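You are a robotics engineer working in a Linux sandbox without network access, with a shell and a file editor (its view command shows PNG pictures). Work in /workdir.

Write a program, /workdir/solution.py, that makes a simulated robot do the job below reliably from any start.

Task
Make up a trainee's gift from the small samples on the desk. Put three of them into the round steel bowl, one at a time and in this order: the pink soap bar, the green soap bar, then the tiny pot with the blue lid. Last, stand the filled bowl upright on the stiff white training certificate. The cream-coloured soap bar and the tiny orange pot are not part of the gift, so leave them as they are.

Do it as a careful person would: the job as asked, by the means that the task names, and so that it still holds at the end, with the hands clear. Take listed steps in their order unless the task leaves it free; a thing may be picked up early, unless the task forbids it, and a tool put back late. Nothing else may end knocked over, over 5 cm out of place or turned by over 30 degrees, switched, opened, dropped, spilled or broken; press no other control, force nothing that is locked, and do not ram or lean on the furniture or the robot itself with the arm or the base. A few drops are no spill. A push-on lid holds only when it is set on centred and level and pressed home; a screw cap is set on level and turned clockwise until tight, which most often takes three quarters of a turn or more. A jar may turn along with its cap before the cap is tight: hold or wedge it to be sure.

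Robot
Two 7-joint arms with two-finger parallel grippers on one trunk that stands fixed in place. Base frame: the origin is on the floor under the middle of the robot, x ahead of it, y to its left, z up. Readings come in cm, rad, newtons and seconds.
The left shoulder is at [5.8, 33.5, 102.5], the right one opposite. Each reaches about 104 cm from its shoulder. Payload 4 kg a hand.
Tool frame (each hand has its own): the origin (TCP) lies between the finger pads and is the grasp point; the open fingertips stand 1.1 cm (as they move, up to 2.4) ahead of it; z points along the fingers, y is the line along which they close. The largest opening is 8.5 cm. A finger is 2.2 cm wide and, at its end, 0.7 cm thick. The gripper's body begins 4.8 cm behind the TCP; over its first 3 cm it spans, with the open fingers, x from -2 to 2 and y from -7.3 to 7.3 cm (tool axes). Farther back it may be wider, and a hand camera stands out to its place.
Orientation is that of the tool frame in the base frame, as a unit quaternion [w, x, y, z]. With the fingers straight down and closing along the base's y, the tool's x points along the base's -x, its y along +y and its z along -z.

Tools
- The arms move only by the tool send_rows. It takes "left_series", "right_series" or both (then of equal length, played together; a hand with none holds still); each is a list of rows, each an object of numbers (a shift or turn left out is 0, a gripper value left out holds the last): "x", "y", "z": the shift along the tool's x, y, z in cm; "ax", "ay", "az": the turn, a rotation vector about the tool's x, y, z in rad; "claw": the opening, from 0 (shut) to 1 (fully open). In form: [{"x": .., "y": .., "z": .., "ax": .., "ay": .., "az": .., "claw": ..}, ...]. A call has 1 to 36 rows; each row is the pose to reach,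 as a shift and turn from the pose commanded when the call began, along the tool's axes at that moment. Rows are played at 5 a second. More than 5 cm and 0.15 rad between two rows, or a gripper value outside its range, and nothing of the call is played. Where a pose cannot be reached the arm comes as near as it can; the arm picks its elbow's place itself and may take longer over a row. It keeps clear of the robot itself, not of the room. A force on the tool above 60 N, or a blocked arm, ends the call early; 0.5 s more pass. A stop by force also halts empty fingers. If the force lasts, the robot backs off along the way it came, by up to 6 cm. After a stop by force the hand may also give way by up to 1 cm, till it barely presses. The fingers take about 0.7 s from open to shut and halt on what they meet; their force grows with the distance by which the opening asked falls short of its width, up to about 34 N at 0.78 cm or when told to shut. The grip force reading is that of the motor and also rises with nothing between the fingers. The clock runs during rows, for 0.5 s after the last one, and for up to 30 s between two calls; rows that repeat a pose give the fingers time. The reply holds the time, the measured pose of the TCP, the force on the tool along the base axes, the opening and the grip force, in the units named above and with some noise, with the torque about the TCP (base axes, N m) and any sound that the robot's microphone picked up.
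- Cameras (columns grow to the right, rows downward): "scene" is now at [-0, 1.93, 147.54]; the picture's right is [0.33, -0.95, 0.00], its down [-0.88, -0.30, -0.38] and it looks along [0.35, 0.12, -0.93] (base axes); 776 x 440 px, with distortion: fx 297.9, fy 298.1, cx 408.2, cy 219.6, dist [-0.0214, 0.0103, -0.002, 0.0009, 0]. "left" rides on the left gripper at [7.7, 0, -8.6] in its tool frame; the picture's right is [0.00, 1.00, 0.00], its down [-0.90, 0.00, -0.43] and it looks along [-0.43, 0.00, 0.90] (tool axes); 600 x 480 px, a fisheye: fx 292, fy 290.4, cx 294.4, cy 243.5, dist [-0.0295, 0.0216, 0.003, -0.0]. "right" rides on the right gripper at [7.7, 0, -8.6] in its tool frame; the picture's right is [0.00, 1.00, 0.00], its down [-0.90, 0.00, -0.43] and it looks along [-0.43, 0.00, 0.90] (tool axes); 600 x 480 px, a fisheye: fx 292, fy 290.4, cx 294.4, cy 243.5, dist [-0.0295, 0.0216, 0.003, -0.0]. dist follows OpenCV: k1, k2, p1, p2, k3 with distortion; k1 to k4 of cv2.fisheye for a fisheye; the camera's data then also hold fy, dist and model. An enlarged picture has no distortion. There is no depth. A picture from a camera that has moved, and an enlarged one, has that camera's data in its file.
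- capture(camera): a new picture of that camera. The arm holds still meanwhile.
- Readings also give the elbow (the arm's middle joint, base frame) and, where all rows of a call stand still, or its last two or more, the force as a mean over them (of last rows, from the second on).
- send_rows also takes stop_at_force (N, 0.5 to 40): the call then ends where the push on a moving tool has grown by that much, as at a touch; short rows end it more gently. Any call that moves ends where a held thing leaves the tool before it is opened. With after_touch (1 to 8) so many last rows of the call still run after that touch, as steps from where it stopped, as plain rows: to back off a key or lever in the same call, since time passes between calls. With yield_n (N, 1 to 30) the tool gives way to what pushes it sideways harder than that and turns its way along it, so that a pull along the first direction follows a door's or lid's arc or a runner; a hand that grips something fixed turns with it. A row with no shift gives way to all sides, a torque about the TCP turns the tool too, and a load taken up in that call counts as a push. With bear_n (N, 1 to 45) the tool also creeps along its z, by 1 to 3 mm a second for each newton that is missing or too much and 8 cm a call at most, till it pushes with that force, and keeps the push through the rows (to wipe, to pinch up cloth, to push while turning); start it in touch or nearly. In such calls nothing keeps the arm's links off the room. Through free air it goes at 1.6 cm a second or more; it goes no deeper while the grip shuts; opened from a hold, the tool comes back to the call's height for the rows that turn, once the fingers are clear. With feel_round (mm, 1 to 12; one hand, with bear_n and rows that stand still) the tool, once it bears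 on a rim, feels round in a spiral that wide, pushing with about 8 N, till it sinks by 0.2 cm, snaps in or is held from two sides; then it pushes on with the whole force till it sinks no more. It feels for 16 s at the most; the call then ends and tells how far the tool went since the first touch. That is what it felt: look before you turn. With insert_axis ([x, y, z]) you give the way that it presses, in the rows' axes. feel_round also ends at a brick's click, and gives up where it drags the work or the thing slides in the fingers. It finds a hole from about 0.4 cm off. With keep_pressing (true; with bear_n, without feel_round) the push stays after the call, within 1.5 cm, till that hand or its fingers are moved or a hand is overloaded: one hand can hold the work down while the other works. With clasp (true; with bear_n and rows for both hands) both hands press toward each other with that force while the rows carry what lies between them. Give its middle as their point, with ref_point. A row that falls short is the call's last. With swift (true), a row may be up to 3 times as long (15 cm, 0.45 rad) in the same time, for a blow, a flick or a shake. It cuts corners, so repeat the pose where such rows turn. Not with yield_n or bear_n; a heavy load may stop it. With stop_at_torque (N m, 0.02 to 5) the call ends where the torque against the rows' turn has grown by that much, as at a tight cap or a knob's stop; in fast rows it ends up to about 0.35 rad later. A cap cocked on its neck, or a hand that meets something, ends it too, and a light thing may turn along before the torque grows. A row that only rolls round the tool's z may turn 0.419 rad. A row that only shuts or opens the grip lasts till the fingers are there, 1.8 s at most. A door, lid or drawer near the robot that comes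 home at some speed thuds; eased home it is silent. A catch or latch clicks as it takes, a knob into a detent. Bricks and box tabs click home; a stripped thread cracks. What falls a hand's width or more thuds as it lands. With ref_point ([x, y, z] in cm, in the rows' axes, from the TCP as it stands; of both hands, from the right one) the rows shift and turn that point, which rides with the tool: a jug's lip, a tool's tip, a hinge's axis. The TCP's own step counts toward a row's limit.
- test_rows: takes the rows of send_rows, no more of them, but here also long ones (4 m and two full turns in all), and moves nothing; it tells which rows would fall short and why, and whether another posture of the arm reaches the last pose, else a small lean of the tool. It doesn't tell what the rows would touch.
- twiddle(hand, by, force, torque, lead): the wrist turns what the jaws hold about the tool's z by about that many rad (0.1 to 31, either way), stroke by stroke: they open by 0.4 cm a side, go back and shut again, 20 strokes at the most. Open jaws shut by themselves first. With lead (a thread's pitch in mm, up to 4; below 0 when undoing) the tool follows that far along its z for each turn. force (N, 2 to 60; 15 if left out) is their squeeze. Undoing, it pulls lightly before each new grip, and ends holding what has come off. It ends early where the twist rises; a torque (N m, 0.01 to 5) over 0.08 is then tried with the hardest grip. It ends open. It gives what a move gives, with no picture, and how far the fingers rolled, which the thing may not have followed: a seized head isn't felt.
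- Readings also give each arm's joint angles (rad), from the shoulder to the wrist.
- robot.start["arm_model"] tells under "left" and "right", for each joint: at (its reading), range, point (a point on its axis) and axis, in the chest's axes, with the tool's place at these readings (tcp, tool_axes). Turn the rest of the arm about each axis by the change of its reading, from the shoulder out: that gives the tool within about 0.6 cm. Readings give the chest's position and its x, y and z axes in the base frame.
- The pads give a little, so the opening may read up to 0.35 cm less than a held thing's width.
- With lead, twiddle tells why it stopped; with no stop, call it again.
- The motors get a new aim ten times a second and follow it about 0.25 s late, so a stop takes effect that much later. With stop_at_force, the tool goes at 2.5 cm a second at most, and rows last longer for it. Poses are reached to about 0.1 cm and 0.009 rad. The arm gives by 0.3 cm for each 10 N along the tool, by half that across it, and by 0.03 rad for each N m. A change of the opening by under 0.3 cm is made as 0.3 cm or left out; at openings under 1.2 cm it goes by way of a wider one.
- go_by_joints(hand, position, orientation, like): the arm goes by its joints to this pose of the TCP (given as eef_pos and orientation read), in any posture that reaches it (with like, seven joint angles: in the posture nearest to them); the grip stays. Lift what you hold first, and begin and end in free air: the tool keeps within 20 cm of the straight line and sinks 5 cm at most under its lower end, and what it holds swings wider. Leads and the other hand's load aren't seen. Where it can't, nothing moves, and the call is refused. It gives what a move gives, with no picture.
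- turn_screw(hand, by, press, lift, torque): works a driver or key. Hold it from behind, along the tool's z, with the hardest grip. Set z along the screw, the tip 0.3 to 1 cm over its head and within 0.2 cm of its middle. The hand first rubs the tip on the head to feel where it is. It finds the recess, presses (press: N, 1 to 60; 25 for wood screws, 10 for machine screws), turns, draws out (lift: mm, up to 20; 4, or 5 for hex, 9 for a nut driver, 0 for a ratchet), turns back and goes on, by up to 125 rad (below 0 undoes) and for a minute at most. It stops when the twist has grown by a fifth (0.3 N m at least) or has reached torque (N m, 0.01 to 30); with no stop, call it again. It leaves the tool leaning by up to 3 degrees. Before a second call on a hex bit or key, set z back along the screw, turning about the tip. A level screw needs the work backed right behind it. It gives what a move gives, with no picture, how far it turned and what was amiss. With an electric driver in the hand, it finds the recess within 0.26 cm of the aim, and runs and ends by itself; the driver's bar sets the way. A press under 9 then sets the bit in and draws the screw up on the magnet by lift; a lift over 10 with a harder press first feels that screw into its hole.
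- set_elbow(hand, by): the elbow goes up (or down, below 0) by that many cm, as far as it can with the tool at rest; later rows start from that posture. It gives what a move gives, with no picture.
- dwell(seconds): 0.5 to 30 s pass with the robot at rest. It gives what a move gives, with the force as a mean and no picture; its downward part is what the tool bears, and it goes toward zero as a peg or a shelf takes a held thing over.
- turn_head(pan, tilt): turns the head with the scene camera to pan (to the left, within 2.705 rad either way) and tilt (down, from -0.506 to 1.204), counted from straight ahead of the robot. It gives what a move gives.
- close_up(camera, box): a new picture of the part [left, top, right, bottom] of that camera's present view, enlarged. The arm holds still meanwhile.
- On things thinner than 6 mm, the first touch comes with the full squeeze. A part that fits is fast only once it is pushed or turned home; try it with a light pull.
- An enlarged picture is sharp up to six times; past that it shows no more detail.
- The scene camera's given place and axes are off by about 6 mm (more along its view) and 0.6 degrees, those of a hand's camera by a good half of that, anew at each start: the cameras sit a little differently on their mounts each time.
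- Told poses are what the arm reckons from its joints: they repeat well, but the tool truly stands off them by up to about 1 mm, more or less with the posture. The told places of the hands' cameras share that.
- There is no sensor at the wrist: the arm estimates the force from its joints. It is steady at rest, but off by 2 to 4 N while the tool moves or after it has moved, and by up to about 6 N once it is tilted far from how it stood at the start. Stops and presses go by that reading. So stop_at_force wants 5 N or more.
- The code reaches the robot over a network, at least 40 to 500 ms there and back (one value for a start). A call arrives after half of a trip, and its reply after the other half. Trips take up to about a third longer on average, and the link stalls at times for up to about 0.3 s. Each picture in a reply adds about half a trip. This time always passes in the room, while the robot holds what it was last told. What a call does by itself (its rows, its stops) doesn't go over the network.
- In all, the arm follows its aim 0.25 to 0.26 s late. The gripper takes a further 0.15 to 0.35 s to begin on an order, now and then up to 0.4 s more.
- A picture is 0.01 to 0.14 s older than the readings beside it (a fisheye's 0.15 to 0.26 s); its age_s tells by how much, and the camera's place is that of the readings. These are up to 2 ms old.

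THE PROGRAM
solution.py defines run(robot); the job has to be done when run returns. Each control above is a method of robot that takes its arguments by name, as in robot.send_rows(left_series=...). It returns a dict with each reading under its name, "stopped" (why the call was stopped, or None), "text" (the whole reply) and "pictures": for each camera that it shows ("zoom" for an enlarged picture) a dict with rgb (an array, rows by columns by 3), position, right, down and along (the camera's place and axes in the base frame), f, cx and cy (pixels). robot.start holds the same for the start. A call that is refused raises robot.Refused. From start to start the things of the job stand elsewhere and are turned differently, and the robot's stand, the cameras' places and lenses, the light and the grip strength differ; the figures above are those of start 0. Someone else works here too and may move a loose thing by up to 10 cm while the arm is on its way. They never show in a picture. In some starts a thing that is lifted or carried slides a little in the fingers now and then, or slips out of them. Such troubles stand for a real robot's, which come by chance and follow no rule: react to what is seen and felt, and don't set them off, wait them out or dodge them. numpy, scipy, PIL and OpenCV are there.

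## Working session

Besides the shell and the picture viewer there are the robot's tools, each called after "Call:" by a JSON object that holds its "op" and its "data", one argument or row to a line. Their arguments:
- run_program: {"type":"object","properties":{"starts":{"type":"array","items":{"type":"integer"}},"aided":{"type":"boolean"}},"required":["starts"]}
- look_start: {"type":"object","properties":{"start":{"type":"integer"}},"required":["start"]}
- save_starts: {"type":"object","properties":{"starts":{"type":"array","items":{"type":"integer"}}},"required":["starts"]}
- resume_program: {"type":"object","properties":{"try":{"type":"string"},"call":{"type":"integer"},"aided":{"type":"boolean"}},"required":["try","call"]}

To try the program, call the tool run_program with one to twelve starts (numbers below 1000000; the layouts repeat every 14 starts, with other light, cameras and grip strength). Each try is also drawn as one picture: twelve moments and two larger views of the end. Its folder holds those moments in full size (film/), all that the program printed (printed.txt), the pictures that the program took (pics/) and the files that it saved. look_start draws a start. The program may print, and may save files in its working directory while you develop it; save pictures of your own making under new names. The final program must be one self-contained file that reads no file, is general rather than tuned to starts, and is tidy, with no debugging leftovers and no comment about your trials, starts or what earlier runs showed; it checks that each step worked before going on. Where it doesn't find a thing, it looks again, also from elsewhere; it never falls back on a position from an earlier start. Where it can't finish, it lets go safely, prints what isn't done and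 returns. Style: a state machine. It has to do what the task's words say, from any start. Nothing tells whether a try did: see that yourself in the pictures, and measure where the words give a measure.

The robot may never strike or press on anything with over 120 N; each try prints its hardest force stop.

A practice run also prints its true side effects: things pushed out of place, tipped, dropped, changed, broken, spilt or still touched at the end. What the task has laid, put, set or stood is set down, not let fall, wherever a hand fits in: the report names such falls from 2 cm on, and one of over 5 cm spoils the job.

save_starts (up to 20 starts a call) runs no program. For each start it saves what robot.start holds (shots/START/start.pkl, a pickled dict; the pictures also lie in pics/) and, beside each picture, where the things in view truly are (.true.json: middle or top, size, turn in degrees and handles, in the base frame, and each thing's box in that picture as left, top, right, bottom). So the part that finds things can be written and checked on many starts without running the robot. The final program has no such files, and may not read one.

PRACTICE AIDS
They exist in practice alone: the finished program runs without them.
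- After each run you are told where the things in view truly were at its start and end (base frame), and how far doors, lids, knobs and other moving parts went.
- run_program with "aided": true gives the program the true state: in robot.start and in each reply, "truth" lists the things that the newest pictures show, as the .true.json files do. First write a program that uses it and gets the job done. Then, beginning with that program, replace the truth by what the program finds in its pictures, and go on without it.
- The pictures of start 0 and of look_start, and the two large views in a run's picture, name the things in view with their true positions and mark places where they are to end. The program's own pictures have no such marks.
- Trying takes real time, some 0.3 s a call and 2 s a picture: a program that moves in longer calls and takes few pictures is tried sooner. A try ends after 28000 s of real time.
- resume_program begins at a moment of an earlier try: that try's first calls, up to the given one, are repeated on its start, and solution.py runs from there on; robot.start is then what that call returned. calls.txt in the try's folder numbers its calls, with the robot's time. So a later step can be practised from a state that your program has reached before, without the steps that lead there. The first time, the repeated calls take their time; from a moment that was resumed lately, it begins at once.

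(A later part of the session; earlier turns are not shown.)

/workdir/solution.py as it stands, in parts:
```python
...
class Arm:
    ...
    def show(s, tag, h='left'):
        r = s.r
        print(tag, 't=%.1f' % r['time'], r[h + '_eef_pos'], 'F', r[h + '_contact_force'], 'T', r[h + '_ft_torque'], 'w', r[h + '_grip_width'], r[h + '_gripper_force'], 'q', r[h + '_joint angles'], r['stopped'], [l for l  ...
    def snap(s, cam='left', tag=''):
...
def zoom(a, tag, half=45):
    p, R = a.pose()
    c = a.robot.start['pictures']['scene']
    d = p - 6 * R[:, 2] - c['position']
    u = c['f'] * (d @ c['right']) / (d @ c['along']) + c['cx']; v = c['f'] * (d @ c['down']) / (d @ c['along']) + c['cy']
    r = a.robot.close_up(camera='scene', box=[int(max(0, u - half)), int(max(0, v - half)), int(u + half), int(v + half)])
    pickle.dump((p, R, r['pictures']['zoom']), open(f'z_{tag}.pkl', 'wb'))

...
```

View /workdir/m.png

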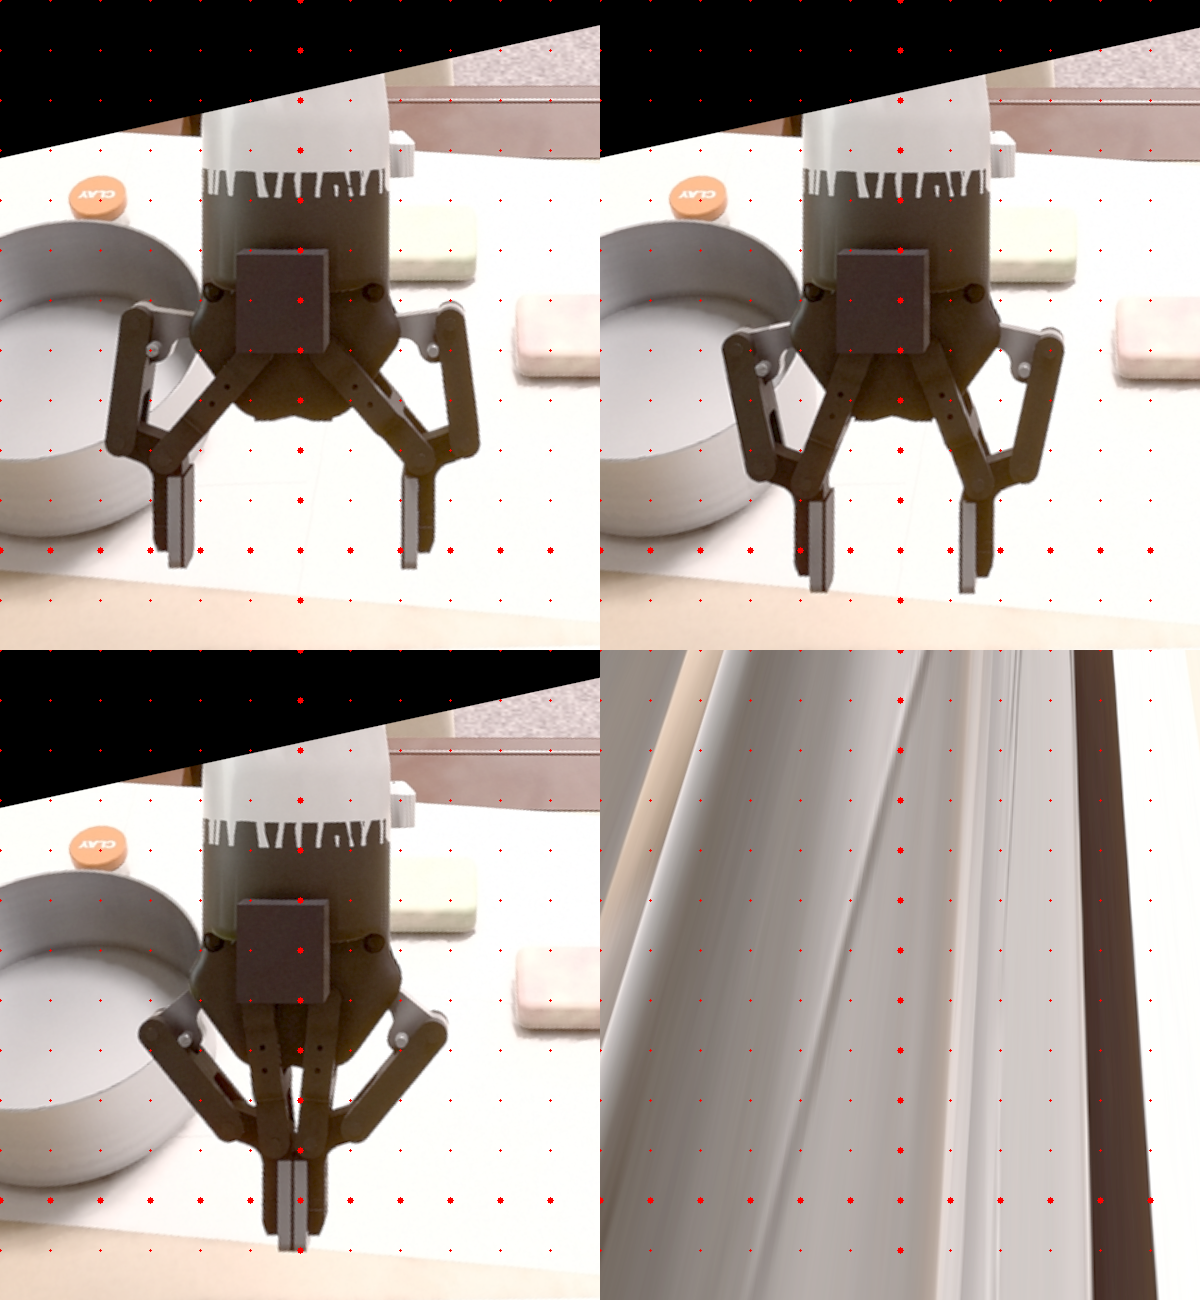

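View /workdir/m2.png

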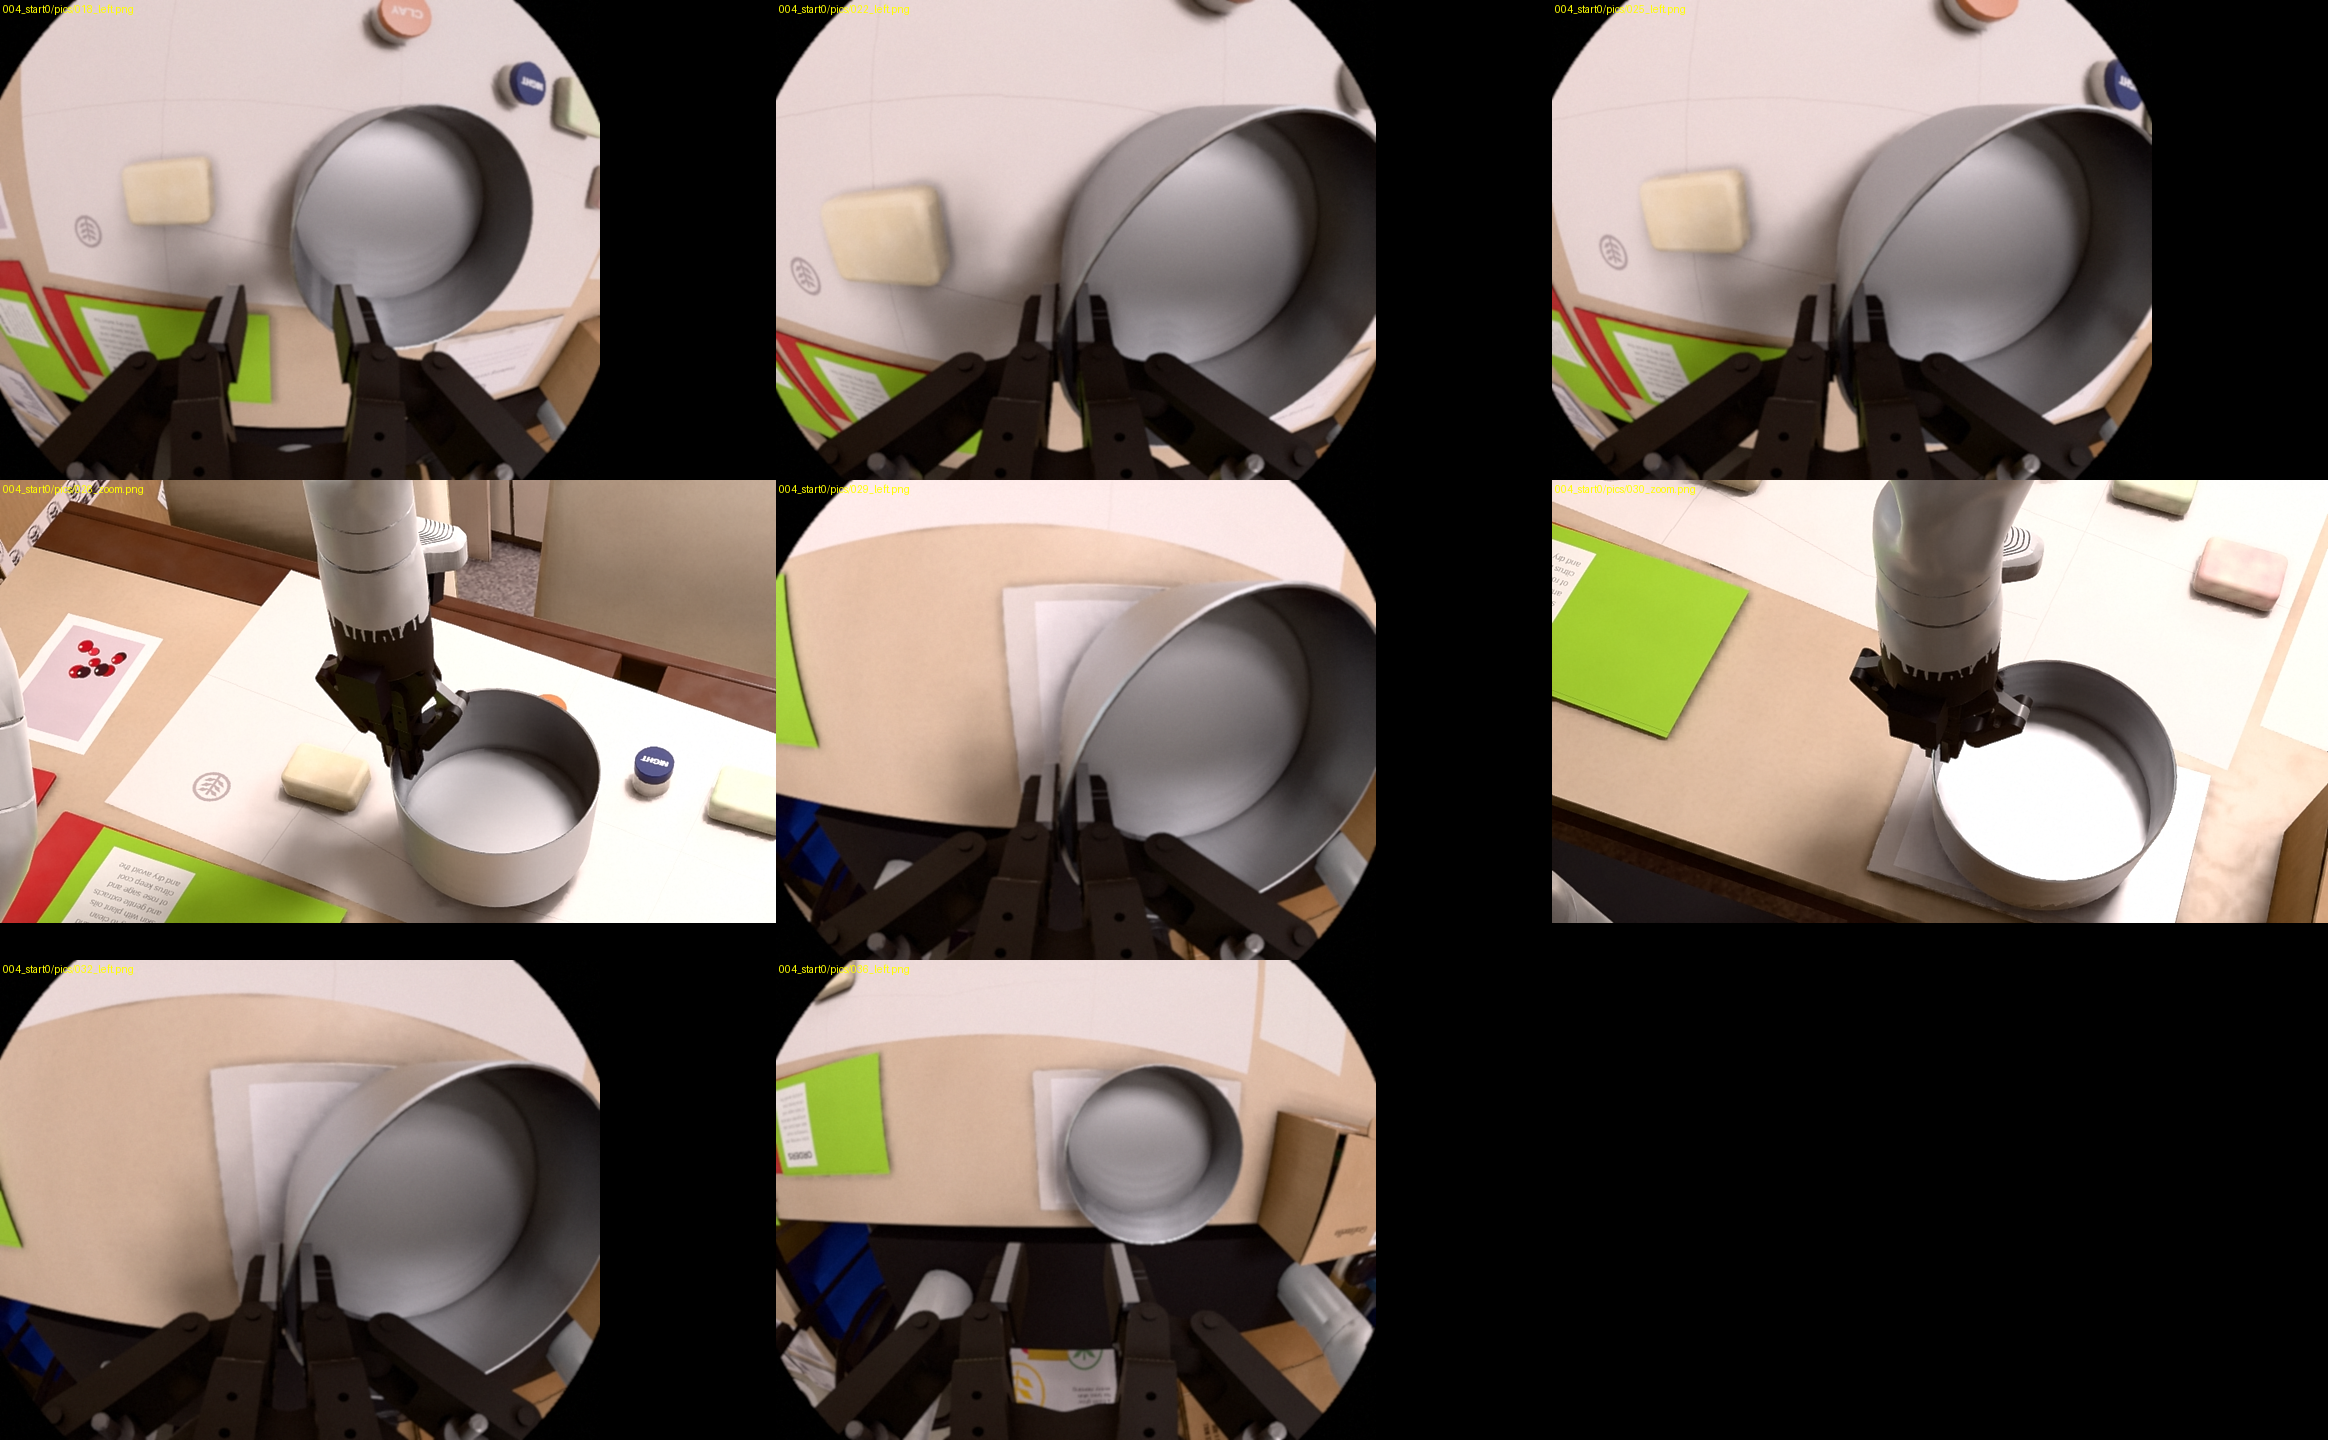

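```bash
cd /workdir/dev; cat > p0_head.py <<'EOF'
"""Make up the trainee's gift: three samples into the bowl, the bowl onto the certificate.

The left arm does the work and finds everything with its hand camera.
Lengths are in cm, angles in rad, and places in the base frame.
"""
from dataclasses import dataclass, replace
from itertools import product

import cv2
import numpy as np
from scipy.spatial.transform import Rotation

DESK_Z = 75.0
BAR_SIZE = (7.6, 5.2, 2.4)
POT_SIZE = (3.9, 3.9, 2.8)
CARD_SIZE = (25.0, 17.0, 0.5)
BOWL_SIZE = (18.0, 18.0, 7.5)
BOWL_INSIDE_RADIUS = 8.45
BOWL_WALL_RADIUS = 8.7
BOWL_FLOOR = 0.85

PINK, GREEN, CREAM = "pink soap bar", "green soap bar", "cream soap bar"
BLUE, ORANGE = "pot with the blue lid", "orange pot"
BOWL, CARD = "steel bowl", "training certificate"
GIFT = (PINK, GREEN, BLUE)
SAMPLES = (PINK, GREEN, CREAM, BLUE, ORANGE)

SHOULDER = np.array([5.8, 33.5, 102.5])
WRIST_TO_TCP = 31.0
WRIST_REACH = (27.0, 71.5)
YAW_RANGE = 2.3
FULL_OPENING = 8.5
UP = np.array([0.0, 0.0, 1.0])
FINGERS_DOWN = np.diag([1.0, -1.0, -1.0])


# ---------------------------------------------------------------- geometry

def wrap(angle, period=2 * np.pi):
    return (angle + period / 2) % period - period / 2


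def turn_z(yaw):
    return Rotation.from_rotvec(np.multiply.outer(yaw, UP)).as_matrix()


def tool_axes(attitude):
    """Axes of a downward tool for (yaw, tilt of the closing line, lean about that line)."""
    return Rotation.from_euler("ZXY", attitude).as_matrix() @ FINGERS_DOWN


def bearing(place):
    """Direction in which the arm reaches out to a place."""
    offset = np.asarray(place)[..., :2] - SHOULDER[:2]
    return np.arctan2(offset[..., 1], offset[..., 0])


def reachable(place, attitude):
    wrist = place - WRIST_TO_TCP * tool_axes(attitude)[..., 2]
    stretch = np.linalg.norm(wrist - SHOULDER, axis=-1)
    twist = np.abs(np.asarray(attitude)[..., 0] - bearing(wrist))
    return (stretch > WRIST_REACH[0]) & (stretch < WRIST_REACH[1]) & (twist < YAW_RANGE)


def prism_distance(beside, above):
    """Signed distance from a prism, given those from its side and from its top."""
    outside = np.hypot(np.maximum(beside, 0), np.maximum(above, 0))
    return outside + np.minimum(np.maximum(beside, above), 0)


@dataclass(frozen=True)
class Thing:
    """An upright prism with rounded vertical edges; foot is the middle of its underside."""
    name: str
    foot: np.ndarray
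    yaw: float
    size: tuple
    rounding: float

    @property
    def top(self):
        return self.foot[2] + self.size[2]

    @property
    def is_round(self):
        return 2 * self.rounding >= self.size[0]

    def gap(self, points):
        """Signed distance of points from the footprint, seen from above."""
        local = np.abs((points[..., :2] - self.foot[:2]) @ turn_z(self.yaw)[:2, :2])
        local -= np.array(self.size[:2]) / 2 - self.rounding
        return prism_distance(local[..., 0], local[..., 1]) - self.rounding

    def distance(self, points):
        return prism_distance(self.gap(points), points[..., 2] - self.top)

    def outline(self, height=0.0, count=32):
        """Points evenly spread round the thing at a height above its foot."""
        angle = np.linspace(0, 2 * np.pi, 64, endpoint=False) + np.pi / 64
        rays = np.c_[np.cos(angle), np.sin(angle)]
        ring = np.sign(rays) * (np.array(self.size[:2]) / 2 - self.rounding) + self.rounding * rays
        ring = resample(ring, count)
        return np.c_[ring, np.full(count, height)] @ turn_z(self.yaw).T + self.foot


def resample(polygon, count):
    """Points evenly spread along a closed polygon."""
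    closed = np.vstack([polygon, polygon[:1]])
    run = np.r_[0, np.cumsum(np.linalg.norm(np.diff(closed, axis=0), axis=1))]
    stops = np.linspace(0, run[-1], count, endpoint=False)
    return np.column_stack([np.interp(stops, run, column) for column in closed.T])


def fingertip_lead(opening):
    """How far the fingertips stand ahead of the TCP; they swing forward as they shut."""
    return np.sqrt(5.75 ** 2 - (opening / 2 - 0.57) ** 2) - 3.3


def hand_points(opening):
    """Points on the outside of the fingers, the palm and the camera, in the tool frame."""
    # (half width, out from the pad, back from the tip)
    finger = [(1.1, 0.0, 0.0), (1.1, 0.7, 0.0), (0.8, 1.3, 0.7), (1.1, 0.0, 2.0), (1.0, 1.9, 2.0),
              (1.2, 2.5, 3.3), (1.4, 3.1, 4.6), (1.4, 3.2, 5.6), (1.4, 3.4, 6.6), (1.4, 3.7, 8.0)]
    corners = [(x, min(opening / 2 + out, 7.4), fingertip_lead(opening) - back) for x, out, back in finger]
    corners += [(2.0, 2.0, -4.8), (3.8, 2.0, -7.5), (5.5, 1.8, -8.0)]
    points = [(sx * x, sy * y, z) for x, y, z in corners for sx in (-1, 1) for sy in (-1, 1)]
    points += [(x, y, z) for x, z in ((6.3, -7.7), (9.3, -7.0), (10.3, -9.5)) for y in (-2.0, 2.0)]
    return np.array(points)


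def clearance(points, obstacles):
    """Least distance between each set of points (last two axes) and the obstacles."""
    least = np.full(points.shape[:-2], np.inf)
    for obstacle in obstacles:
        least = np.minimum(least, obstacle.distance(points).min(axis=-1))
    return least


EOF
cat > p2_plan.py <<'EOF'
# ---------------------------------------------------------------- planning

@dataclass(frozen=True)
class Grip:
    """A tool pose, the opening to have there, and the width that the fingers hold."""
    place: np.ndarray
    attitude: np.ndarray
    opening: float
    width: float


def plan_pick(thing, obstacles, shunned=()):
    """The most comfortable grip from above that is in reach and clear of the obstacles."""
    if thing.is_round:
        sides = [(yaw, thing.size[0]) for yaw in np.arange(-np.pi, np.pi, np.pi / 12)]
    else:
        sides = [(thing.yaw + quarter * np.pi / 2, thing.size[1 - quarter % 2]) for quarter in range(4)]
    outward = bearing(thing.foot)
    easy_lean = -0.3 if thing.is_round else 0.0
    best, best_score = None, -np.inf
    for (yaw, width), spare in product(sides, (3.2, 2.0, 1.0)):
        yaw = outward + wrap(yaw - outward)
        opening = min(width + spare, FULL_OPENING)
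        attitudes = np.array(list(product([yaw], np.linspace(-0.3, 0.3, 7), np.linspace(-0.6, 0.6, 9))))
        axes = tool_axes(attitudes)
        pad = np.array([0, 0, fingertip_lead(width) - 0.8])
        places = thing.foot + max(thing.size[2] - 1.4, 1.4) * UP - axes @ pad
        hand = places[:, None] + hand_points(opening) @ axes.transpose(0, 2, 1)
        lift = np.maximum(thing.foot[2] + 0.3 - hand[..., 2].min(axis=1), 0)
        places += lift[:, None] * UP
        room = clearance(hand + lift[:, None, None] * UP, obstacles)
        score = (2 * np.minimum(np.minimum(room, (opening - width) / 2), 1.0) + 0.1 * np.minimum(room, 2.5)
                 + 0.05 * (opening - width) - 4 * np.abs(attitudes[:, 1])
                 - np.abs(attitudes[:, 2] - easy_lean) - 0.15 * abs(yaw - outward))
        score -= sum(abs(wrap(yaw - other)) < 0.4 for other in shunned)
        usable = (room > 0) & reachable(places, attitudes) & reachable(places + 10 * UP, attitudes)
        score[~usable] = -np.inf
        pick = np.argmax(score)
        if score[pick] > best_score:
            best, best_score = Grip(places[pick], attitudes[pick], opening, width), score[pick]
    return best


def room_left(bowl, contents, shape, feet, yaws):
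    """Radius of the widest free spot on the bowl's floor, for each place of one more thing."""
    grid = np.mgrid[-7:7.1:0.5, -7:7.1:0.5].reshape(2, -1).T
    free = BOWL_INSIDE_RADIUS - np.linalg.norm(grid, axis=1)
    grid = grid + bowl.foot[:2]
    for other in contents:
        free = np.minimum(free, other.gap(grid))
    grid, free = grid[free > 1.5], free[free > 1.5]
    if not len(grid):
        return np.zeros(len(feet))
    local = (grid - feet[:, None, :2]) @ turn_z(yaws)[:, :2, :2]
    return np.minimum(free, replace(shape, foot=np.zeros(3), yaw=0.0).gap(local)).max(axis=1)


def plan_release(thing, grip, bowl, contents, more_to_come):
    """Where to set the gripped thing down in the bowl: on the floor, else on what lies there.

    The hand is wider than the bowl allows near its wall, so it may tip the thing a little:
    one edge then touches down, and the thing settles flat as the fingers open.
    Returns the tool pose and where the thing comes to lie.
    """
    opening = min(grip.width + 1.0, FULL_OPENING)
    unturn = turn_z(-grip.attitude[0])
    body = np.vstack([thing.outline(0, 20), thing.outline(thing.size[2], 10)])
    body = (body - grip.place) @ unturn.T @ tool_axes([0, 0, grip.attitude[2]])
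    foot = unturn @ (thing.foot - grip.place)
    lying = (thing.outline(0, 20) - thing.foot) @ unturn.T
    spots = np.mgrid[-6.3:6.4:0.3, -6.3:6.4:0.3, 0:1].reshape(3, -1).T
    yaws = bearing(bowl.foot) + np.arange(-12, 13) * np.pi / 18
    floor = bowl.foot[2] + BOWL_FLOOR
    tips = [(0, 0), (0.15, 0), (-0.15, 0), (0.3, 0), (-0.3, 0), (0, 0.2), (0, -0.2)]

    for support in [None] + sorted(contents, key=lambda other: -other.top):
        level = floor if support is None else support.top
        best, best_score = None, -np.inf
        for tilt, lean in tips:
            axes = tool_axes([0, tilt, grip.attitude[2] + lean])
            tipped = body @ axes.T
            place = -tipped[:20].mean(axis=0) * [1, 1, 0] + (level - tipped[:, 2].min()) * UP
            points = np.vstack([tipped + place, hand_points(opening) @ axes.T + place, lying + level * UP])
            shifted = spots[:, None] + points
            wall = prism_distance(BOWL_INSIDE_RADIUS - np.linalg.norm(shifted[..., :2], axis=-1),
                                  shifted[..., 2] - bowl.top).min(axis=1)
            shifted, wall, fitting = shifted[wall > 0.2], wall[wall > 0.2], spots[wall > 0.2]
            for yaw in yaws if len(wall) else ():
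                turn, origin = turn_z(yaw).T, bowl.foot * [1, 1, 0]
                attitude = np.array([yaw, tilt, grip.attitude[2] + lean])
                places, feet = (fitting + place) @ turn + origin, fitting @ turn + origin + level * UP
                others = [other for other in contents if other.top > level + 0.2]
                room = np.minimum(wall, clearance(shifted @ turn + origin, others))
                usable = (room > 0.2) & reachable(places, attitude) & reachable(places + 10 * UP, attitude)
                if support is not None:
                    usable &= support.gap(feet) < -min(support.size[:2]) / 4
                if not usable.any():
                    continue
                places, feet, room = places[usable], feet[usable], room[usable]
                heading = thing.yaw - grip.attitude[0] + yaw
                score = (3 * np.minimum(room, 0.7) + 0.3 * np.minimum(room, 1.5)
                         - abs(tilt) - 1.5 * abs(lean) - 0.03 * abs(yaw - grip.attitude[0]))
                if more_to_come:
                    score += room_left(bowl, contents, thing, feet, np.full(len(feet), heading))
                pick = np.argmax(score)
                if score[pick] > best_score:
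                    best_score = score[pick]
                    best = (Grip(places[pick], attitude, opening, grip.width),
                            replace(thing, foot=feet[pick], yaw=heading), room[pick])
        if best is not None:
            return best
    return None


def plan_rim_grips(bowl, card, obstacles):
    """Grips on the bowl's wall to take it up and to set it down on the card's middle."""
    best, best_score = None, -np.inf
    for heading, hand, lean in product(np.arange(0, 2 * np.pi, np.pi / 12), (-1, 1), (0, -0.25, 0.25)):
        spoke = BOWL_WALL_RADIUS * np.array([np.cos(heading), np.sin(heading), 0])
        spoke += (BOWL_SIZE[2] - 1.0) * UP
        attitude = np.array([wrap(heading + hand * np.pi / 2), 0, lean])
        take = Grip(bowl.foot + spoke, attitude, 3.6, 0.5)
        leave = replace(take, place=card.foot + CARD_SIZE[2] * UP + spoke)
        if not all(reachable(g.place + rise * UP, attitude) for g in (take, leave) for rise in (0, 10)):
            continue
        room = clearance(take.place + hand_points(take.opening) @ tool_axes(attitude).T, obstacles)
        score = min(room, 1.5) + np.sin(heading) - 0.3 * abs(attitude[0]) - 2 * abs(lean)
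        if room > 0.2 and score > best_score:
            best, best_score = take, score
    return best


EOF
cat > t3.py <<'EOF'
import time
exec(open('p0_head.py').read()+open('p2_plan.py').read())
from PIL import Image
def bar(n,x,y,a): return Thing(n,np.array([x,y,75.]),np.radians(a),BAR_SIZE,0.7)
def pot(n,x,y): return Thing(n,np.array([x,y,75.]),0,POT_SIZE,1.95)
ims=[]
for dx,bowl,pk in ((0,(55,25),(60,-6,90)),(5,(60,25),(61.7,1.9,19)),(5,(60,30),(69.2,-1.8,145)),(0,(51.3,16),(54.6,-6.2,-91)),(12,(68,22),(72,-10,60))):
    W={PINK:bar(PINK,*pk),GREEN:bar(GREEN,68+dx,4,90),BLUE:pot(BLUE,68+dx,14),ORANGE:pot(ORANGE,71+dx,26),CREAM:bar(CREAM,57+dx,44,90),BOWL:Thing(BOWL,np.array([*bowl,75.]),0,BOWL_SIZE,9)}
    cont=[]; im=np.full((400,400,3),255,np.uint8); cv2.circle(im,(200,200),169,(0,0,0),1)
    for n in GIFT:
        t0=time.time()
        g=plan_pick(W[n],[t for k,t in W.items() if k!=n])
        t1=time.time()
        print(n,g and (g.place.round(1),g.attitude.round(2),g.opening))
        if g is None: continue
        rel,ly,room=plan_release(W[n],g,W[BOWL],cont,n!=BLUE)
        print('    ',(rel.place-W[BOWL].foot).round(1),rel.attitude.round(2),'room %.2f'%room,(ly.foot-W[BOWL].foot).round(1),'%.2f %.2f'%(t1-t0,time.time()-t1))
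        cont.append(ly); W[n]=ly
        f=lambda P:((P[:,:2]-bowl)*20+200).astype(np.int32)
        col={PINK:(255,0,0),GREEN:(0,160,0),BLUE:(0,0,255)}[n]
        cv2.polylines(im,[f(ly.outline())],True,col,2)
        hp=rel.place+hand_points(rel.opening)@tool_axes(rel.attitude).T
        for q in f(hp[hp[:,2]<83]): cv2.circle(im,tuple(q),2,col,-1)
    print(plan_rim_grips(W[BOWL],Thing(CARD,np.array([31,4,75.]),0,CARD_SIZE,0.1),[t for k,t in W.items() if k!=BOWL]))
    ims.append(im)
Image.fromarray(np.hstack(ims)).save('/workdir/m.png')
EOF
python3 t3.py
```

```text
pink soap bar (array([60. , -6. , 77.7]), array([-1.57,  0.  ,  0.  ]), 8.4)
     [ 2.2 -1.2  4.2] [-2.09  0.3   0.  ] room 0.92 [ 2.9 -1.6  0.8] 0.02 0.84
green soap bar (array([68. ,  4. , 77.7]), array([-1.57,  0.  ,  0.  ]), 8.4)
     [-3.1  1.8  3.5] [-0.52  0.    0.  ] room 0.41 [-3.1  1.8  0.8] 0.01 0.22
pot with the blue lid (array([67.6, 14.1, 77.8]), array([-0.26,  0.  , -0.3 ]), 7.1)
     [1.7 4.7 3.7] [ 1.23  0.   -0.3 ] room 0.52 [1.8 5.1 0.8] 0.09 0.52
Grip(place=array([52.74827431, 33.40355469, 81.5       ]), attitude=array([0.26179939, 0.        , 0.        ]), opening=3.6, width=0.5)
pink soap bar (array([61.7,  1.9, 77.7]), array([0.33, 0.  , 0.  ]), 8.4)
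     [-1.3  2.1  4.2] [0.54 0.3  0.  ] room 0.92 [-1.7  2.8  0.8] 0.02 0.75
green soap bar (array([73. ,  4.6, 77.6]), array([-1.57,  0.  , -0.45]), 8.4)
     [ 2.3 -2.1  3.4] [-1.03  0.   -0.45] room 0.50 [ 2.6 -2.6  0.8] 0.02 0.16
pot with the blue lid (array([72.6, 14.1, 77.8]), array([-0.26,  0.  , -0.3 ]), 7.1)
     [-3.1 -3.9  3.7] [-2.25  0.   -0.3 ] room 0.59 [-3.4 -4.2  0.8] 0.09 0.52
Grip(place=array([64.35      , 32.53442101, 81.5       ]), attitude=array([-0.52359878,  0.        ,  0.        ]), opening=3.6, width=0.5)
pink soap bar (array([69.1, -1.8, 77.1]), array([ 0.96, -0.1 ,  0.  ]), 8.5)
     [-0.7 -1.5  3.4] [1.16 0.   0.2 ] room 0.66 [-0.8 -1.9  0.8] 0.02 0.28
green soap bar (array([73. ,  4.6, 77.6]), array([-1.57,  0.  , -0.45]), 8.4)
     [-1.1 -2.5  5.8] [-1.98  0.   -0.45] room 1.09 [-1.3 -3.   3.2] 0.01 0.37
pot with the blue lid (array([72.6, 14.1, 77.8]), array([-0.26,  0.  , -0.3 ]), 7.1)
     [1.4 3.2 3.7] [ 1.16  0.   -0.3 ] room 1.45 [1.6 3.6 0.8] 0.09 0.51
Grip(place=array([57.74827431, 38.40355469, 81.5       ]), attitude=array([0.26179939, 0.        , 0.        ]), opening=3.6, width=0.5)
pink soap bar (array([54.6, -6.2, 77.7]), array([-1.59,  0.  ,  0.  ]), 8.4)
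     [ 2.1 -1.3  4.2] [-2.11  0.3   0.  ] room 0.92 [ 2.8 -1.7  0.8] 0.02 0.79
green soap bar (array([68. ,  4. , 77.7]), array([-1.57,  0.  ,  0.  ]), 8.4)
     [-3.1  1.9  3.5] [-0.54  0.    0.  ] room 0.41 [-3.1  1.9  0.8] 0.02 0.22
pot with the blue lid (array([67.6, 14.1, 77.8]), array([-0.26,  0.  , -0.3 ]), 7.1)
     [1.8 4.6 3.7] [ 1.2  0.  -0.3] room 0.52 [1.9 5.  0.8] 0.09 0.54
Grip(place=array([49.04827431, 24.40355469, 81.5       ]), attitude=array([0.26179939, 0.        , 0.        ]), opening=3.6, width=0.5)
pink soap bar (array([71.7, -9.8, 77.9]), array([-2.09,  0.3 ,  0.  ]), 8.4)
     [ 2.3 -1.4  4.2] [-2.1  0.3  0. ] room 0.74 [ 3.4 -2.   0.8] 0.02 0.75
green soap bar (array([79.8,  4.6, 77.8]), array([-1.57,  0.2 , -0.45]), 8.4)
     [-1.6  2.6  3.6] [ 1.91  0.   -0.45] room 0.48 [-2.1  3.1  0.8] 0.01 0.17
pot with the blue lid (array([79.6, 14.1, 77.8]), array([-0.26,  0.  , -0.3 ]), 7.1)
     [-3.2 -3.8  3.7] [-2.28  0.   -0.3 ] room 0.55 [-3.5 -4.1  0.8] 0.10 0.50
Grip(place=array([72.35      , 29.53442101, 81.5       ]), attitude=array([-0.52359878,  0.        ,  0.        ]), opening=3.6, width=0.5)
```

View /workdir/m.png

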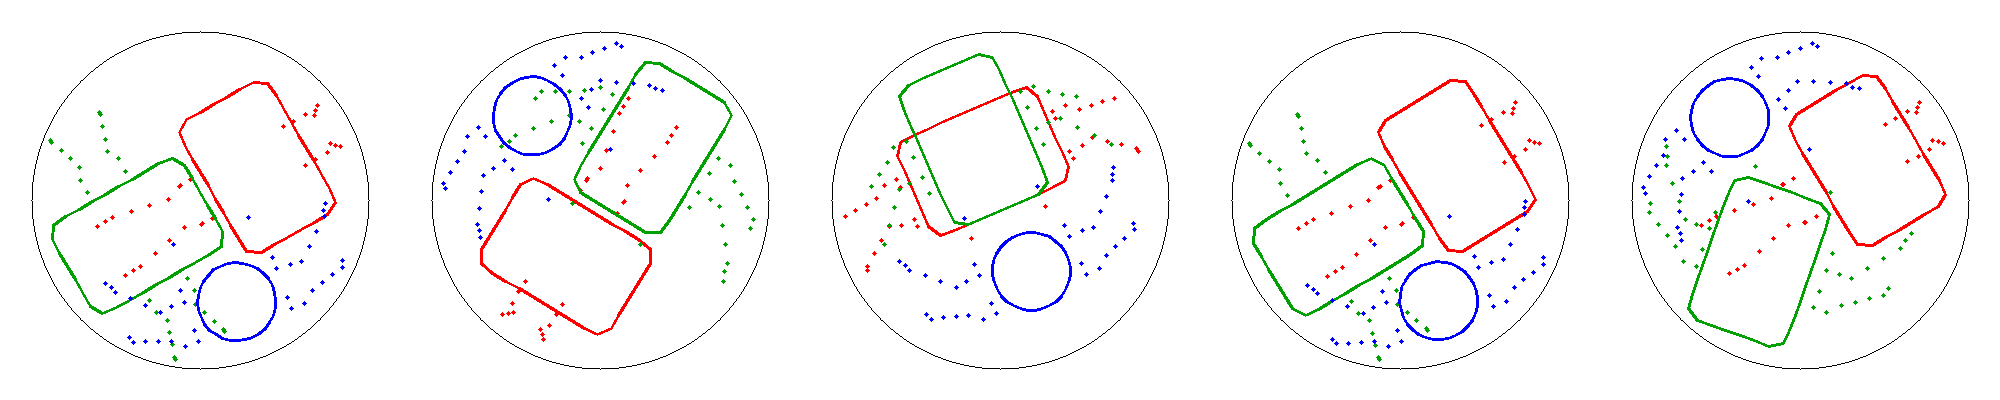

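```bash
cd /workdir/dev; python3 - <<'EOF'
s=open('p2_plan.py').read()
s=s.replace("+ 0.05 * (opening - width) - 4 * np.abs(attitudes[:, 1])","+ 0.05 * (opening - width) - 0.5 * width - 4 * np.abs(attitudes[:, 1])")
s=s.replace("tips = [(0, 0), (0.15, 0), (-0.15, 0), (0.3, 0), (-0.3, 0), (0, 0.2), (0, -0.2)]","tips = [(0, 0), (0.2, 0), (-0.2, 0), (0.38, 0), (-0.38, 0), (0, 0.2), (0, -0.2)]")
s=s.replace("3 * np.minimum(room, 0.7) + 0.3 * np.minimum(room, 1.5)\n                         - abs(tilt) - 1.5 * abs(lean)","4 * np.minimum(room, 0.6) + 0.1 * np.minimum(room, 1.5)\n                         - 0.5 * abs(tilt) - 1.0 * abs(lean)")
open('p2_plan.py','w').write(s)
EOF
python3 t3.py | grep -v Grip
cat > p3_arm.py <<'EOF'
# ---------------------------------------------------------------- the arm

class Trouble(Exception):
    """A step did not work out."""


class Arm:
    """Straight moves of one hand between (place, attitude) poses."""

    def __init__(self, robot, side):
        self.robot, self.side = robot, side
        self.reading = robot.start
        self.attitude = np.zeros(3)
        self.attitude[0] = bearing(self.place) - self.read("joint angles")[6]
        self.note(robot.start)

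    def read(self, name):
        return self.reading[f"{self.side}_{name}"]

    @property
    def place(self):
        return np.array(self.read("eef_pos"))

    @property
    def axes(self):
        return Rotation.from_quat(np.roll(self.read("orientation"), -1)).as_matrix()

    @property
    def width(self):
        return self.read("grip_width")

    def note(self, reading):
        """Take in a reading; the yaw is counted on without wrapping, as the wrist turns."""
        self.reading = reading
        attitude = Rotation.from_matrix(self.axes @ FINGERS_DOWN).as_euler("ZXY")
        attitude[0] = self.attitude[0] + wrap(attitude[0] - self.attitude[0])
        self.attitude = attitude

    def play(self, rows, **options):
        self.note(self.robot.send_rows(**{f"{self.side}_series": rows}, **options))
        return self.reading["stopped"]

    def move(self, place, attitude=None, opening=None, speed=3.0, touch=None):
        """Go to a pose, at about `speed` cm a row. Returns why the move was stopped, if it was."""
        start = np.r_[self.place, self.attitude]
        way = np.r_[place, self.attitude if attitude is None else attitude] - start
        count = int(np.ceil(max(np.linalg.norm(way[:3]) / speed, np.linalg.norm(way[3:]) / 0.11, 1)))
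        shares = np.linspace(0, 1, count + 1)[1:]
        if touch is None:
            shares -= 0.25 * np.sin(2 * np.pi * shares) / (2 * np.pi)
        poses = start + np.outer(np.r_[shares, 1.0], way)
        options = {} if touch is None else {"stop_at_force": touch}
        for part in np.array_split(poses, -(-len(poses) // 24)):
            shifts = (part[:, :3] - self.place) @ self.axes
            turns = Rotation.from_matrix(self.axes.T @ tool_axes(part[:, 3:])).as_rotvec()
            rows = [dict(zip(("x", "y", "z", "ax", "ay", "az"), map(float, row))) for row in np.c_[shifts, turns]]
            if opening is not None:
                rows[0]["claw"] = opening / FULL_OPENING
            if self.play(rows, **options):
                break
        return self.reading["stopped"]

    def set_opening(self, opening):
        self.play([{"claw": opening / FULL_OPENING}] * 3)


EOF
cat > aided_job.py <<'EOF'
import pickle
KIND = {PINK: 'soap', GREEN: 'soap', CREAM: 'soap', BLUE: 'pot', ORANGE: 'pot', BOWL: 'bowl', CARD: 'certificate'}
class Aided:
    def __init__(s, robot):
        s.robot = robot; s.arm = Arm(robot, 'left'); s.W = {}; s.raw = {}; s.shots = []; s.offset = None
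    def absorb(s, truth):
        for kind in ('soap', 'pot', 'bowl', 'certificate'):
            ts = [t for t in truth if kind in t['name']]
            names = [n for n in KIND if KIND[n] == kind]
            if not all(n in s.raw for n in names):
                if len(ts) < len(names): continue
                if kind == 'soap':
                    ts.sort(key=lambda t: -t['centre'][1]); cream = ts.pop(0)
                    ts.sort(key=lambda t: abs(t['centre'][0] - cream['centre'][0] - 11) + abs(t['centre'][1] - cream['centre'][1] + 40))
                    ts = [ts[1], ts[0], cream]
                else: ts.sort(key=lambda t: t['centre'][1])
                for n, t in zip(names, ts): s.raw[n] = t
                continue
            from scipy.optimize import linear_sum_assignment as lsa
            if not ts: continue
            C = np.array([[np.sqrt(np.linalg.norm(np.subtract(t['centre'], s.raw[n]['centre']))) for n in names] for t in ts])
            for i, j in zip(*lsa(C)):
                if C[i, j] ** 2 > 0.35 or abs(ts[i]['tilt'] - s.raw[names[j]]['tilt']) > 3:
                    if names[j] != s.held or True: print('      >', names[j], ts[i]['centre'], ts[i]['yaw'], ts[i]['tilt'], 'rel', (np.subtract(ts[i]['centre'], s.arm.place) @ s.arm.axes).round(2) if names[j] == s.held else '')
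                s.raw[names[j]] = ts[i]
        for n, t in s.raw.items():
            size, rd = {'soap': (BAR_SIZE, .7), 'pot': (POT_SIZE, 1.95), 'bowl': (BOWL_SIZE, 9), 'certificate': (CARD_SIZE, .1)}[KIND[n]]
            s.W[n] = Thing(n, np.array([*t['centre'][:2], t['foot_top_z'][0]]), np.radians(t['yaw']), size, rd)
    held = None
    def look(s, tag, cam='left'):
        r = s.robot.capture(camera=cam); s.absorb(r['truth'])
        s.shots.append(dict(tag=tag, pic=r['pictures'][cam], truth=dict(s.raw), place=s.arm.place, axes=s.arm.axes, width=s.arm.width, held=s.held))
    def go(s, tag, *a, **k):
        why = s.arm.move(*a, **k); r = s.arm.reading
        print(tag, 't=%.1f' % r['time'], s.arm.place, s.arm.attitude.round(2), 'err %.2f' % np.linalg.norm(s.arm.place - a[0]), 'F', s.arm.read('contact_force'), 'w', s.arm.width, why and why[:90], [l for l in r['text'].split('\n') if not l.startswith(('left', 'right', 'chest', 'head', 'time', 'stopped'))])
        s.absorb(r['truth'])
        return why
    def grip(s, w):
        s.arm.set_opening(w); print('   opening', w, s.arm.width, s.arm.read('gripper_force')); s.absorb(s.arm.reading['truth'])
    def survey(s):
        s.go('up', [*s.arm.place[:2], max(s.arm.place[2], 95)])
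        s.go('survey', [53, 16, 108], [0, 0, 0], FULL_OPENING); s.look('survey')
    def over_bowl(s, z=92):
        b = s.W[BOWL]; y = bearing(b.foot)
        s.go('over bowl', b.foot * [1, 1, 0] + turn_z(y) @ [-4.5, 0, z], [y, 0, 0]); s.look('check')
    def item(s, n, cont):
        for attempt in range(4):
            for k in range(3):
                t = s.W[n]; g = plan_pick(t, [o for m, o in s.W.items() if m != n])
                s.go('hover', g.place + 10 * UP, g.attitude, g.opening); s.look('hover ' + n)
                if np.linalg.norm(s.W[n].foot - t.foot) < 0.6: break
            if s.go('descend', g.place, g.attitude, speed=0.6, touch=8):
                s.go('up', s.arm.place + 10 * UP); s.look('blocked'); continue
            s.grip(0); s.held = n
            s.go('lift', g.place + 10.5 * UP, speed=2.0); s.look('held ' + n)
            if s.arm.width > 3:
                b = s.W[BOWL]
                for k in range(3):
                    b = s.W[BOWL]
                    rel, lying, room = plan_release(t, g, b, [s.W[c] for c in cont], n != BLUE)
                    print('   plan', lying.foot.round(2), np.degrees(lying.yaw).round(), 'room %.2f' % room)
                    why = s.go('carry', rel.place + 9.5 * UP, rel.attitude, speed=2.5); s.look('carry ' + n)
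                    if why or np.linalg.norm(s.W[BOWL].foot - b.foot) < 0.4: break
            if s.arm.width > 3:
                s.go('lower', rel.place - 0.8 * UP, rel.attitude, speed=0.45, touch=5)
                print('   above plan', (s.arm.place - rel.place).round(2))
                if s.arm.width > 3:
                    s.grip(rel.opening); s.held = None
                    s.go('retreat', s.arm.place + 10 * UP, speed=1.5)
            s.held = None
            s.go('up', [*s.arm.place[:2], max(s.arm.place[2], 89)])
            s.grip(FULL_OPENING)
            s.over_bowl()
            if s.W[BOWL].gap(s.W[n].foot) < 0: return
            s.survey()
    def run(s):
        Arm(s.robot, 'right').move([42, -42, 112])
        s.look('start')
        s.survey()
        if len(s.W) < 7:
            s.go('survey2', [60, 16, 108], [0, 0, -0.2]); s.look('survey2')
        cont = []
        for n in GIFT:
            s.item(n, cont); cont.append(n)
        for attempt in range(3):
            c = s.W[CARD]
            s.go('card', c.foot * [1, 1, 0] + [-2, 0, 98], [0, 0, 0]); s.look('card')
            for k in range(3):
                b = s.W[BOWL]; g = plan_rim_grips(b, s.W[CARD], [o for m, o in s.W.items() if m != BOWL])
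                s.go('hover', g.place + 10 * UP, g.attitude, g.opening); s.look('hover bowl')
                if np.linalg.norm(s.W[BOWL].foot - b.foot) < 0.5: break
            if s.go('descend', g.place, g.attitude, speed=0.6, touch=8):
                s.go('up', s.arm.place + 10 * UP); continue
            s.grip(0); s.held = BOWL
            why = s.go('lift', g.place + 4 * UP, speed=1.0); s.look('held bowl')
            goal = s.W[CARD].foot + CARD_SIZE[2] * UP + g.place - b.foot
            if not why:
                why = s.go('carry', goal + 3.5 * UP, speed=1.5); s.look('carry bowl'); s.look('carry bowl scene', 'scene')
            if not why:
                s.go('lower', goal - 0.6 * UP, speed=0.3, touch=7)
                print('   above plan', (s.arm.place - goal).round(2))
            s.grip(3.0); s.held = None
            s.go('up', s.arm.place + 8 * UP, speed=1.5)
            s.grip(FULL_OPENING)
            s.over_bowl(98)
            if np.linalg.norm(s.W[BOWL].foot[:2] - s.W[CARD].foot[:2]) < 1.5: break
        print('END', {n: (t['centre'], t['tilt']) for n, t in s.raw.items()})

def run(robot):
    job = Aided(robot)
    try: job.run()
    finally: pickle.dump(job.shots, open('shots.pkl', 'wb'))
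EOF
cat p0_head.py p2_plan.py p3_arm.py aided_job.py > ../solution.py
```

```text
pink soap bar (array([60. , -6. , 77.7]), array([-1.57,  0.  ,  0.  ]), 8.4)
     [ 2.9 -0.5  4.3] [-1.74  0.38  0.  ] room 0.81 [ 3.8 -0.7  0.8] 0.02 0.80
green soap bar (array([68. ,  4. , 77.7]), array([-1.57,  0.  ,  0.  ]), 8.4)
     [-3.1  1.5  4. ] [-0.17  0.2   0.  ] room 0.55 [-3.   2.   0.8] 0.02 0.24
pot with the blue lid (array([67.6, 14.1, 77.8]), array([-0.26,  0.  , -0.3 ]), 7.1)
     [-2.3 -4.   3.7] [-2.09  0.   -0.3 ] room 0.80 [-2.5 -4.4  0.8] 0.09 0.53
pink soap bar (array([61.7,  1.9, 77.7]), array([0.33, 0.  , 0.  ]), 8.4)
     [-1.5  2.5  4.3] [0.54 0.38 0.  ] room 0.81 [-2.   3.3  0.8] 0.02 0.78
green soap bar (array([73. ,  4.6, 77.6]), array([-1.57,  0.  , -0.45]), 8.4)
     [ 0.6 -2.9  3.9] [-1.03 -0.2  -0.45] room 0.65 [ 0.4 -3.6  0.8] 0.02 0.17
pot with the blue lid (array([72.6, 14.1, 77.8]), array([-0.26,  0.  , -0.3 ]), 7.1)
     [4.6 0.9 3.7] [ 0.19  0.   -0.3 ] room 0.80 [5.  1.  0.8] 0.09 0.54
pink soap bar (array([68.8, -2. , 78. ]), array([-0.61,  0.3 , -0.15]), 8.4)
     [1.8 2.5 4.5] [-0.59  0.38 -0.15] room 0.59 [2.7 3.6 0.8] 0.02 0.76
green soap bar (array([73. ,  4.6, 77.6]), array([-1.57,  0.  , -0.45]), 8.4)
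     [ 0.4 -2.8  3.9] [-2.16  0.2  -0.45] room 0.64 [ 0.5 -3.6  0.8] 0.02 0.17
pot with the blue lid (array([72.6, 14.1, 77.8]), array([-0.26,  0.  , -0.3 ]), 7.1)
     [-3.8  0.2  4.1] [-0.06  0.   -0.1 ] room 0.36 [-3.9  0.3  0.8] 0.09 0.52
pink soap bar (array([54.6, -6.2, 77.7]), array([-1.59,  0.  ,  0.  ]), 8.4)
     [2.9 0.5 4.3] [-1.41  0.38  0.  ] room 0.81 [3.9 0.6 0.8] 0.02 0.75
green soap bar (array([68. ,  4. , 77.7]), array([-1.57,  0.  ,  0.  ]), 8.4)
     [-3.4  0.4  4. ] [0.16 0.2  0.  ] room 0.55 [-3.5  1.   0.8] 0.02 0.22
pot with the blue lid (array([67.6, 14.1, 77.8]), array([-0.26,  0.  , -0.3 ]), 7.1)
     [-0.9 -4.6  3.7] [-1.76  0.   -0.3 ] room 0.80 [-1.  -5.   0.8] 0.09 0.51
pink soap bar (array([71.7, -9.8, 77.9]), array([-2.09,  0.3 ,  0.  ]), 8.4)
     [ 2.7 -1.6  4.3] [-2.1   0.38  0.  ] room 0.65 [ 3.9 -2.3  0.8] 0.01 0.68
green soap bar (array([79.8,  4.6, 77.8]), array([-1.57,  0.2 , -0.45]), 8.4)
     [-1.1  2.8  3.6] [ 1.91  0.   -0.45] room 0.70 [-1.5  3.3  0.8] 0.01 0.15
pot with the blue lid (array([79.6, 14.1, 77.8]), array([-0.26,  0.  , -0.3 ]), 7.1)
     [-3.2 -3.8  3.7] [-2.28  0.   -0.3 ] room 0.59 [-3.5 -4.1  0.8] 0.09 0.52
```

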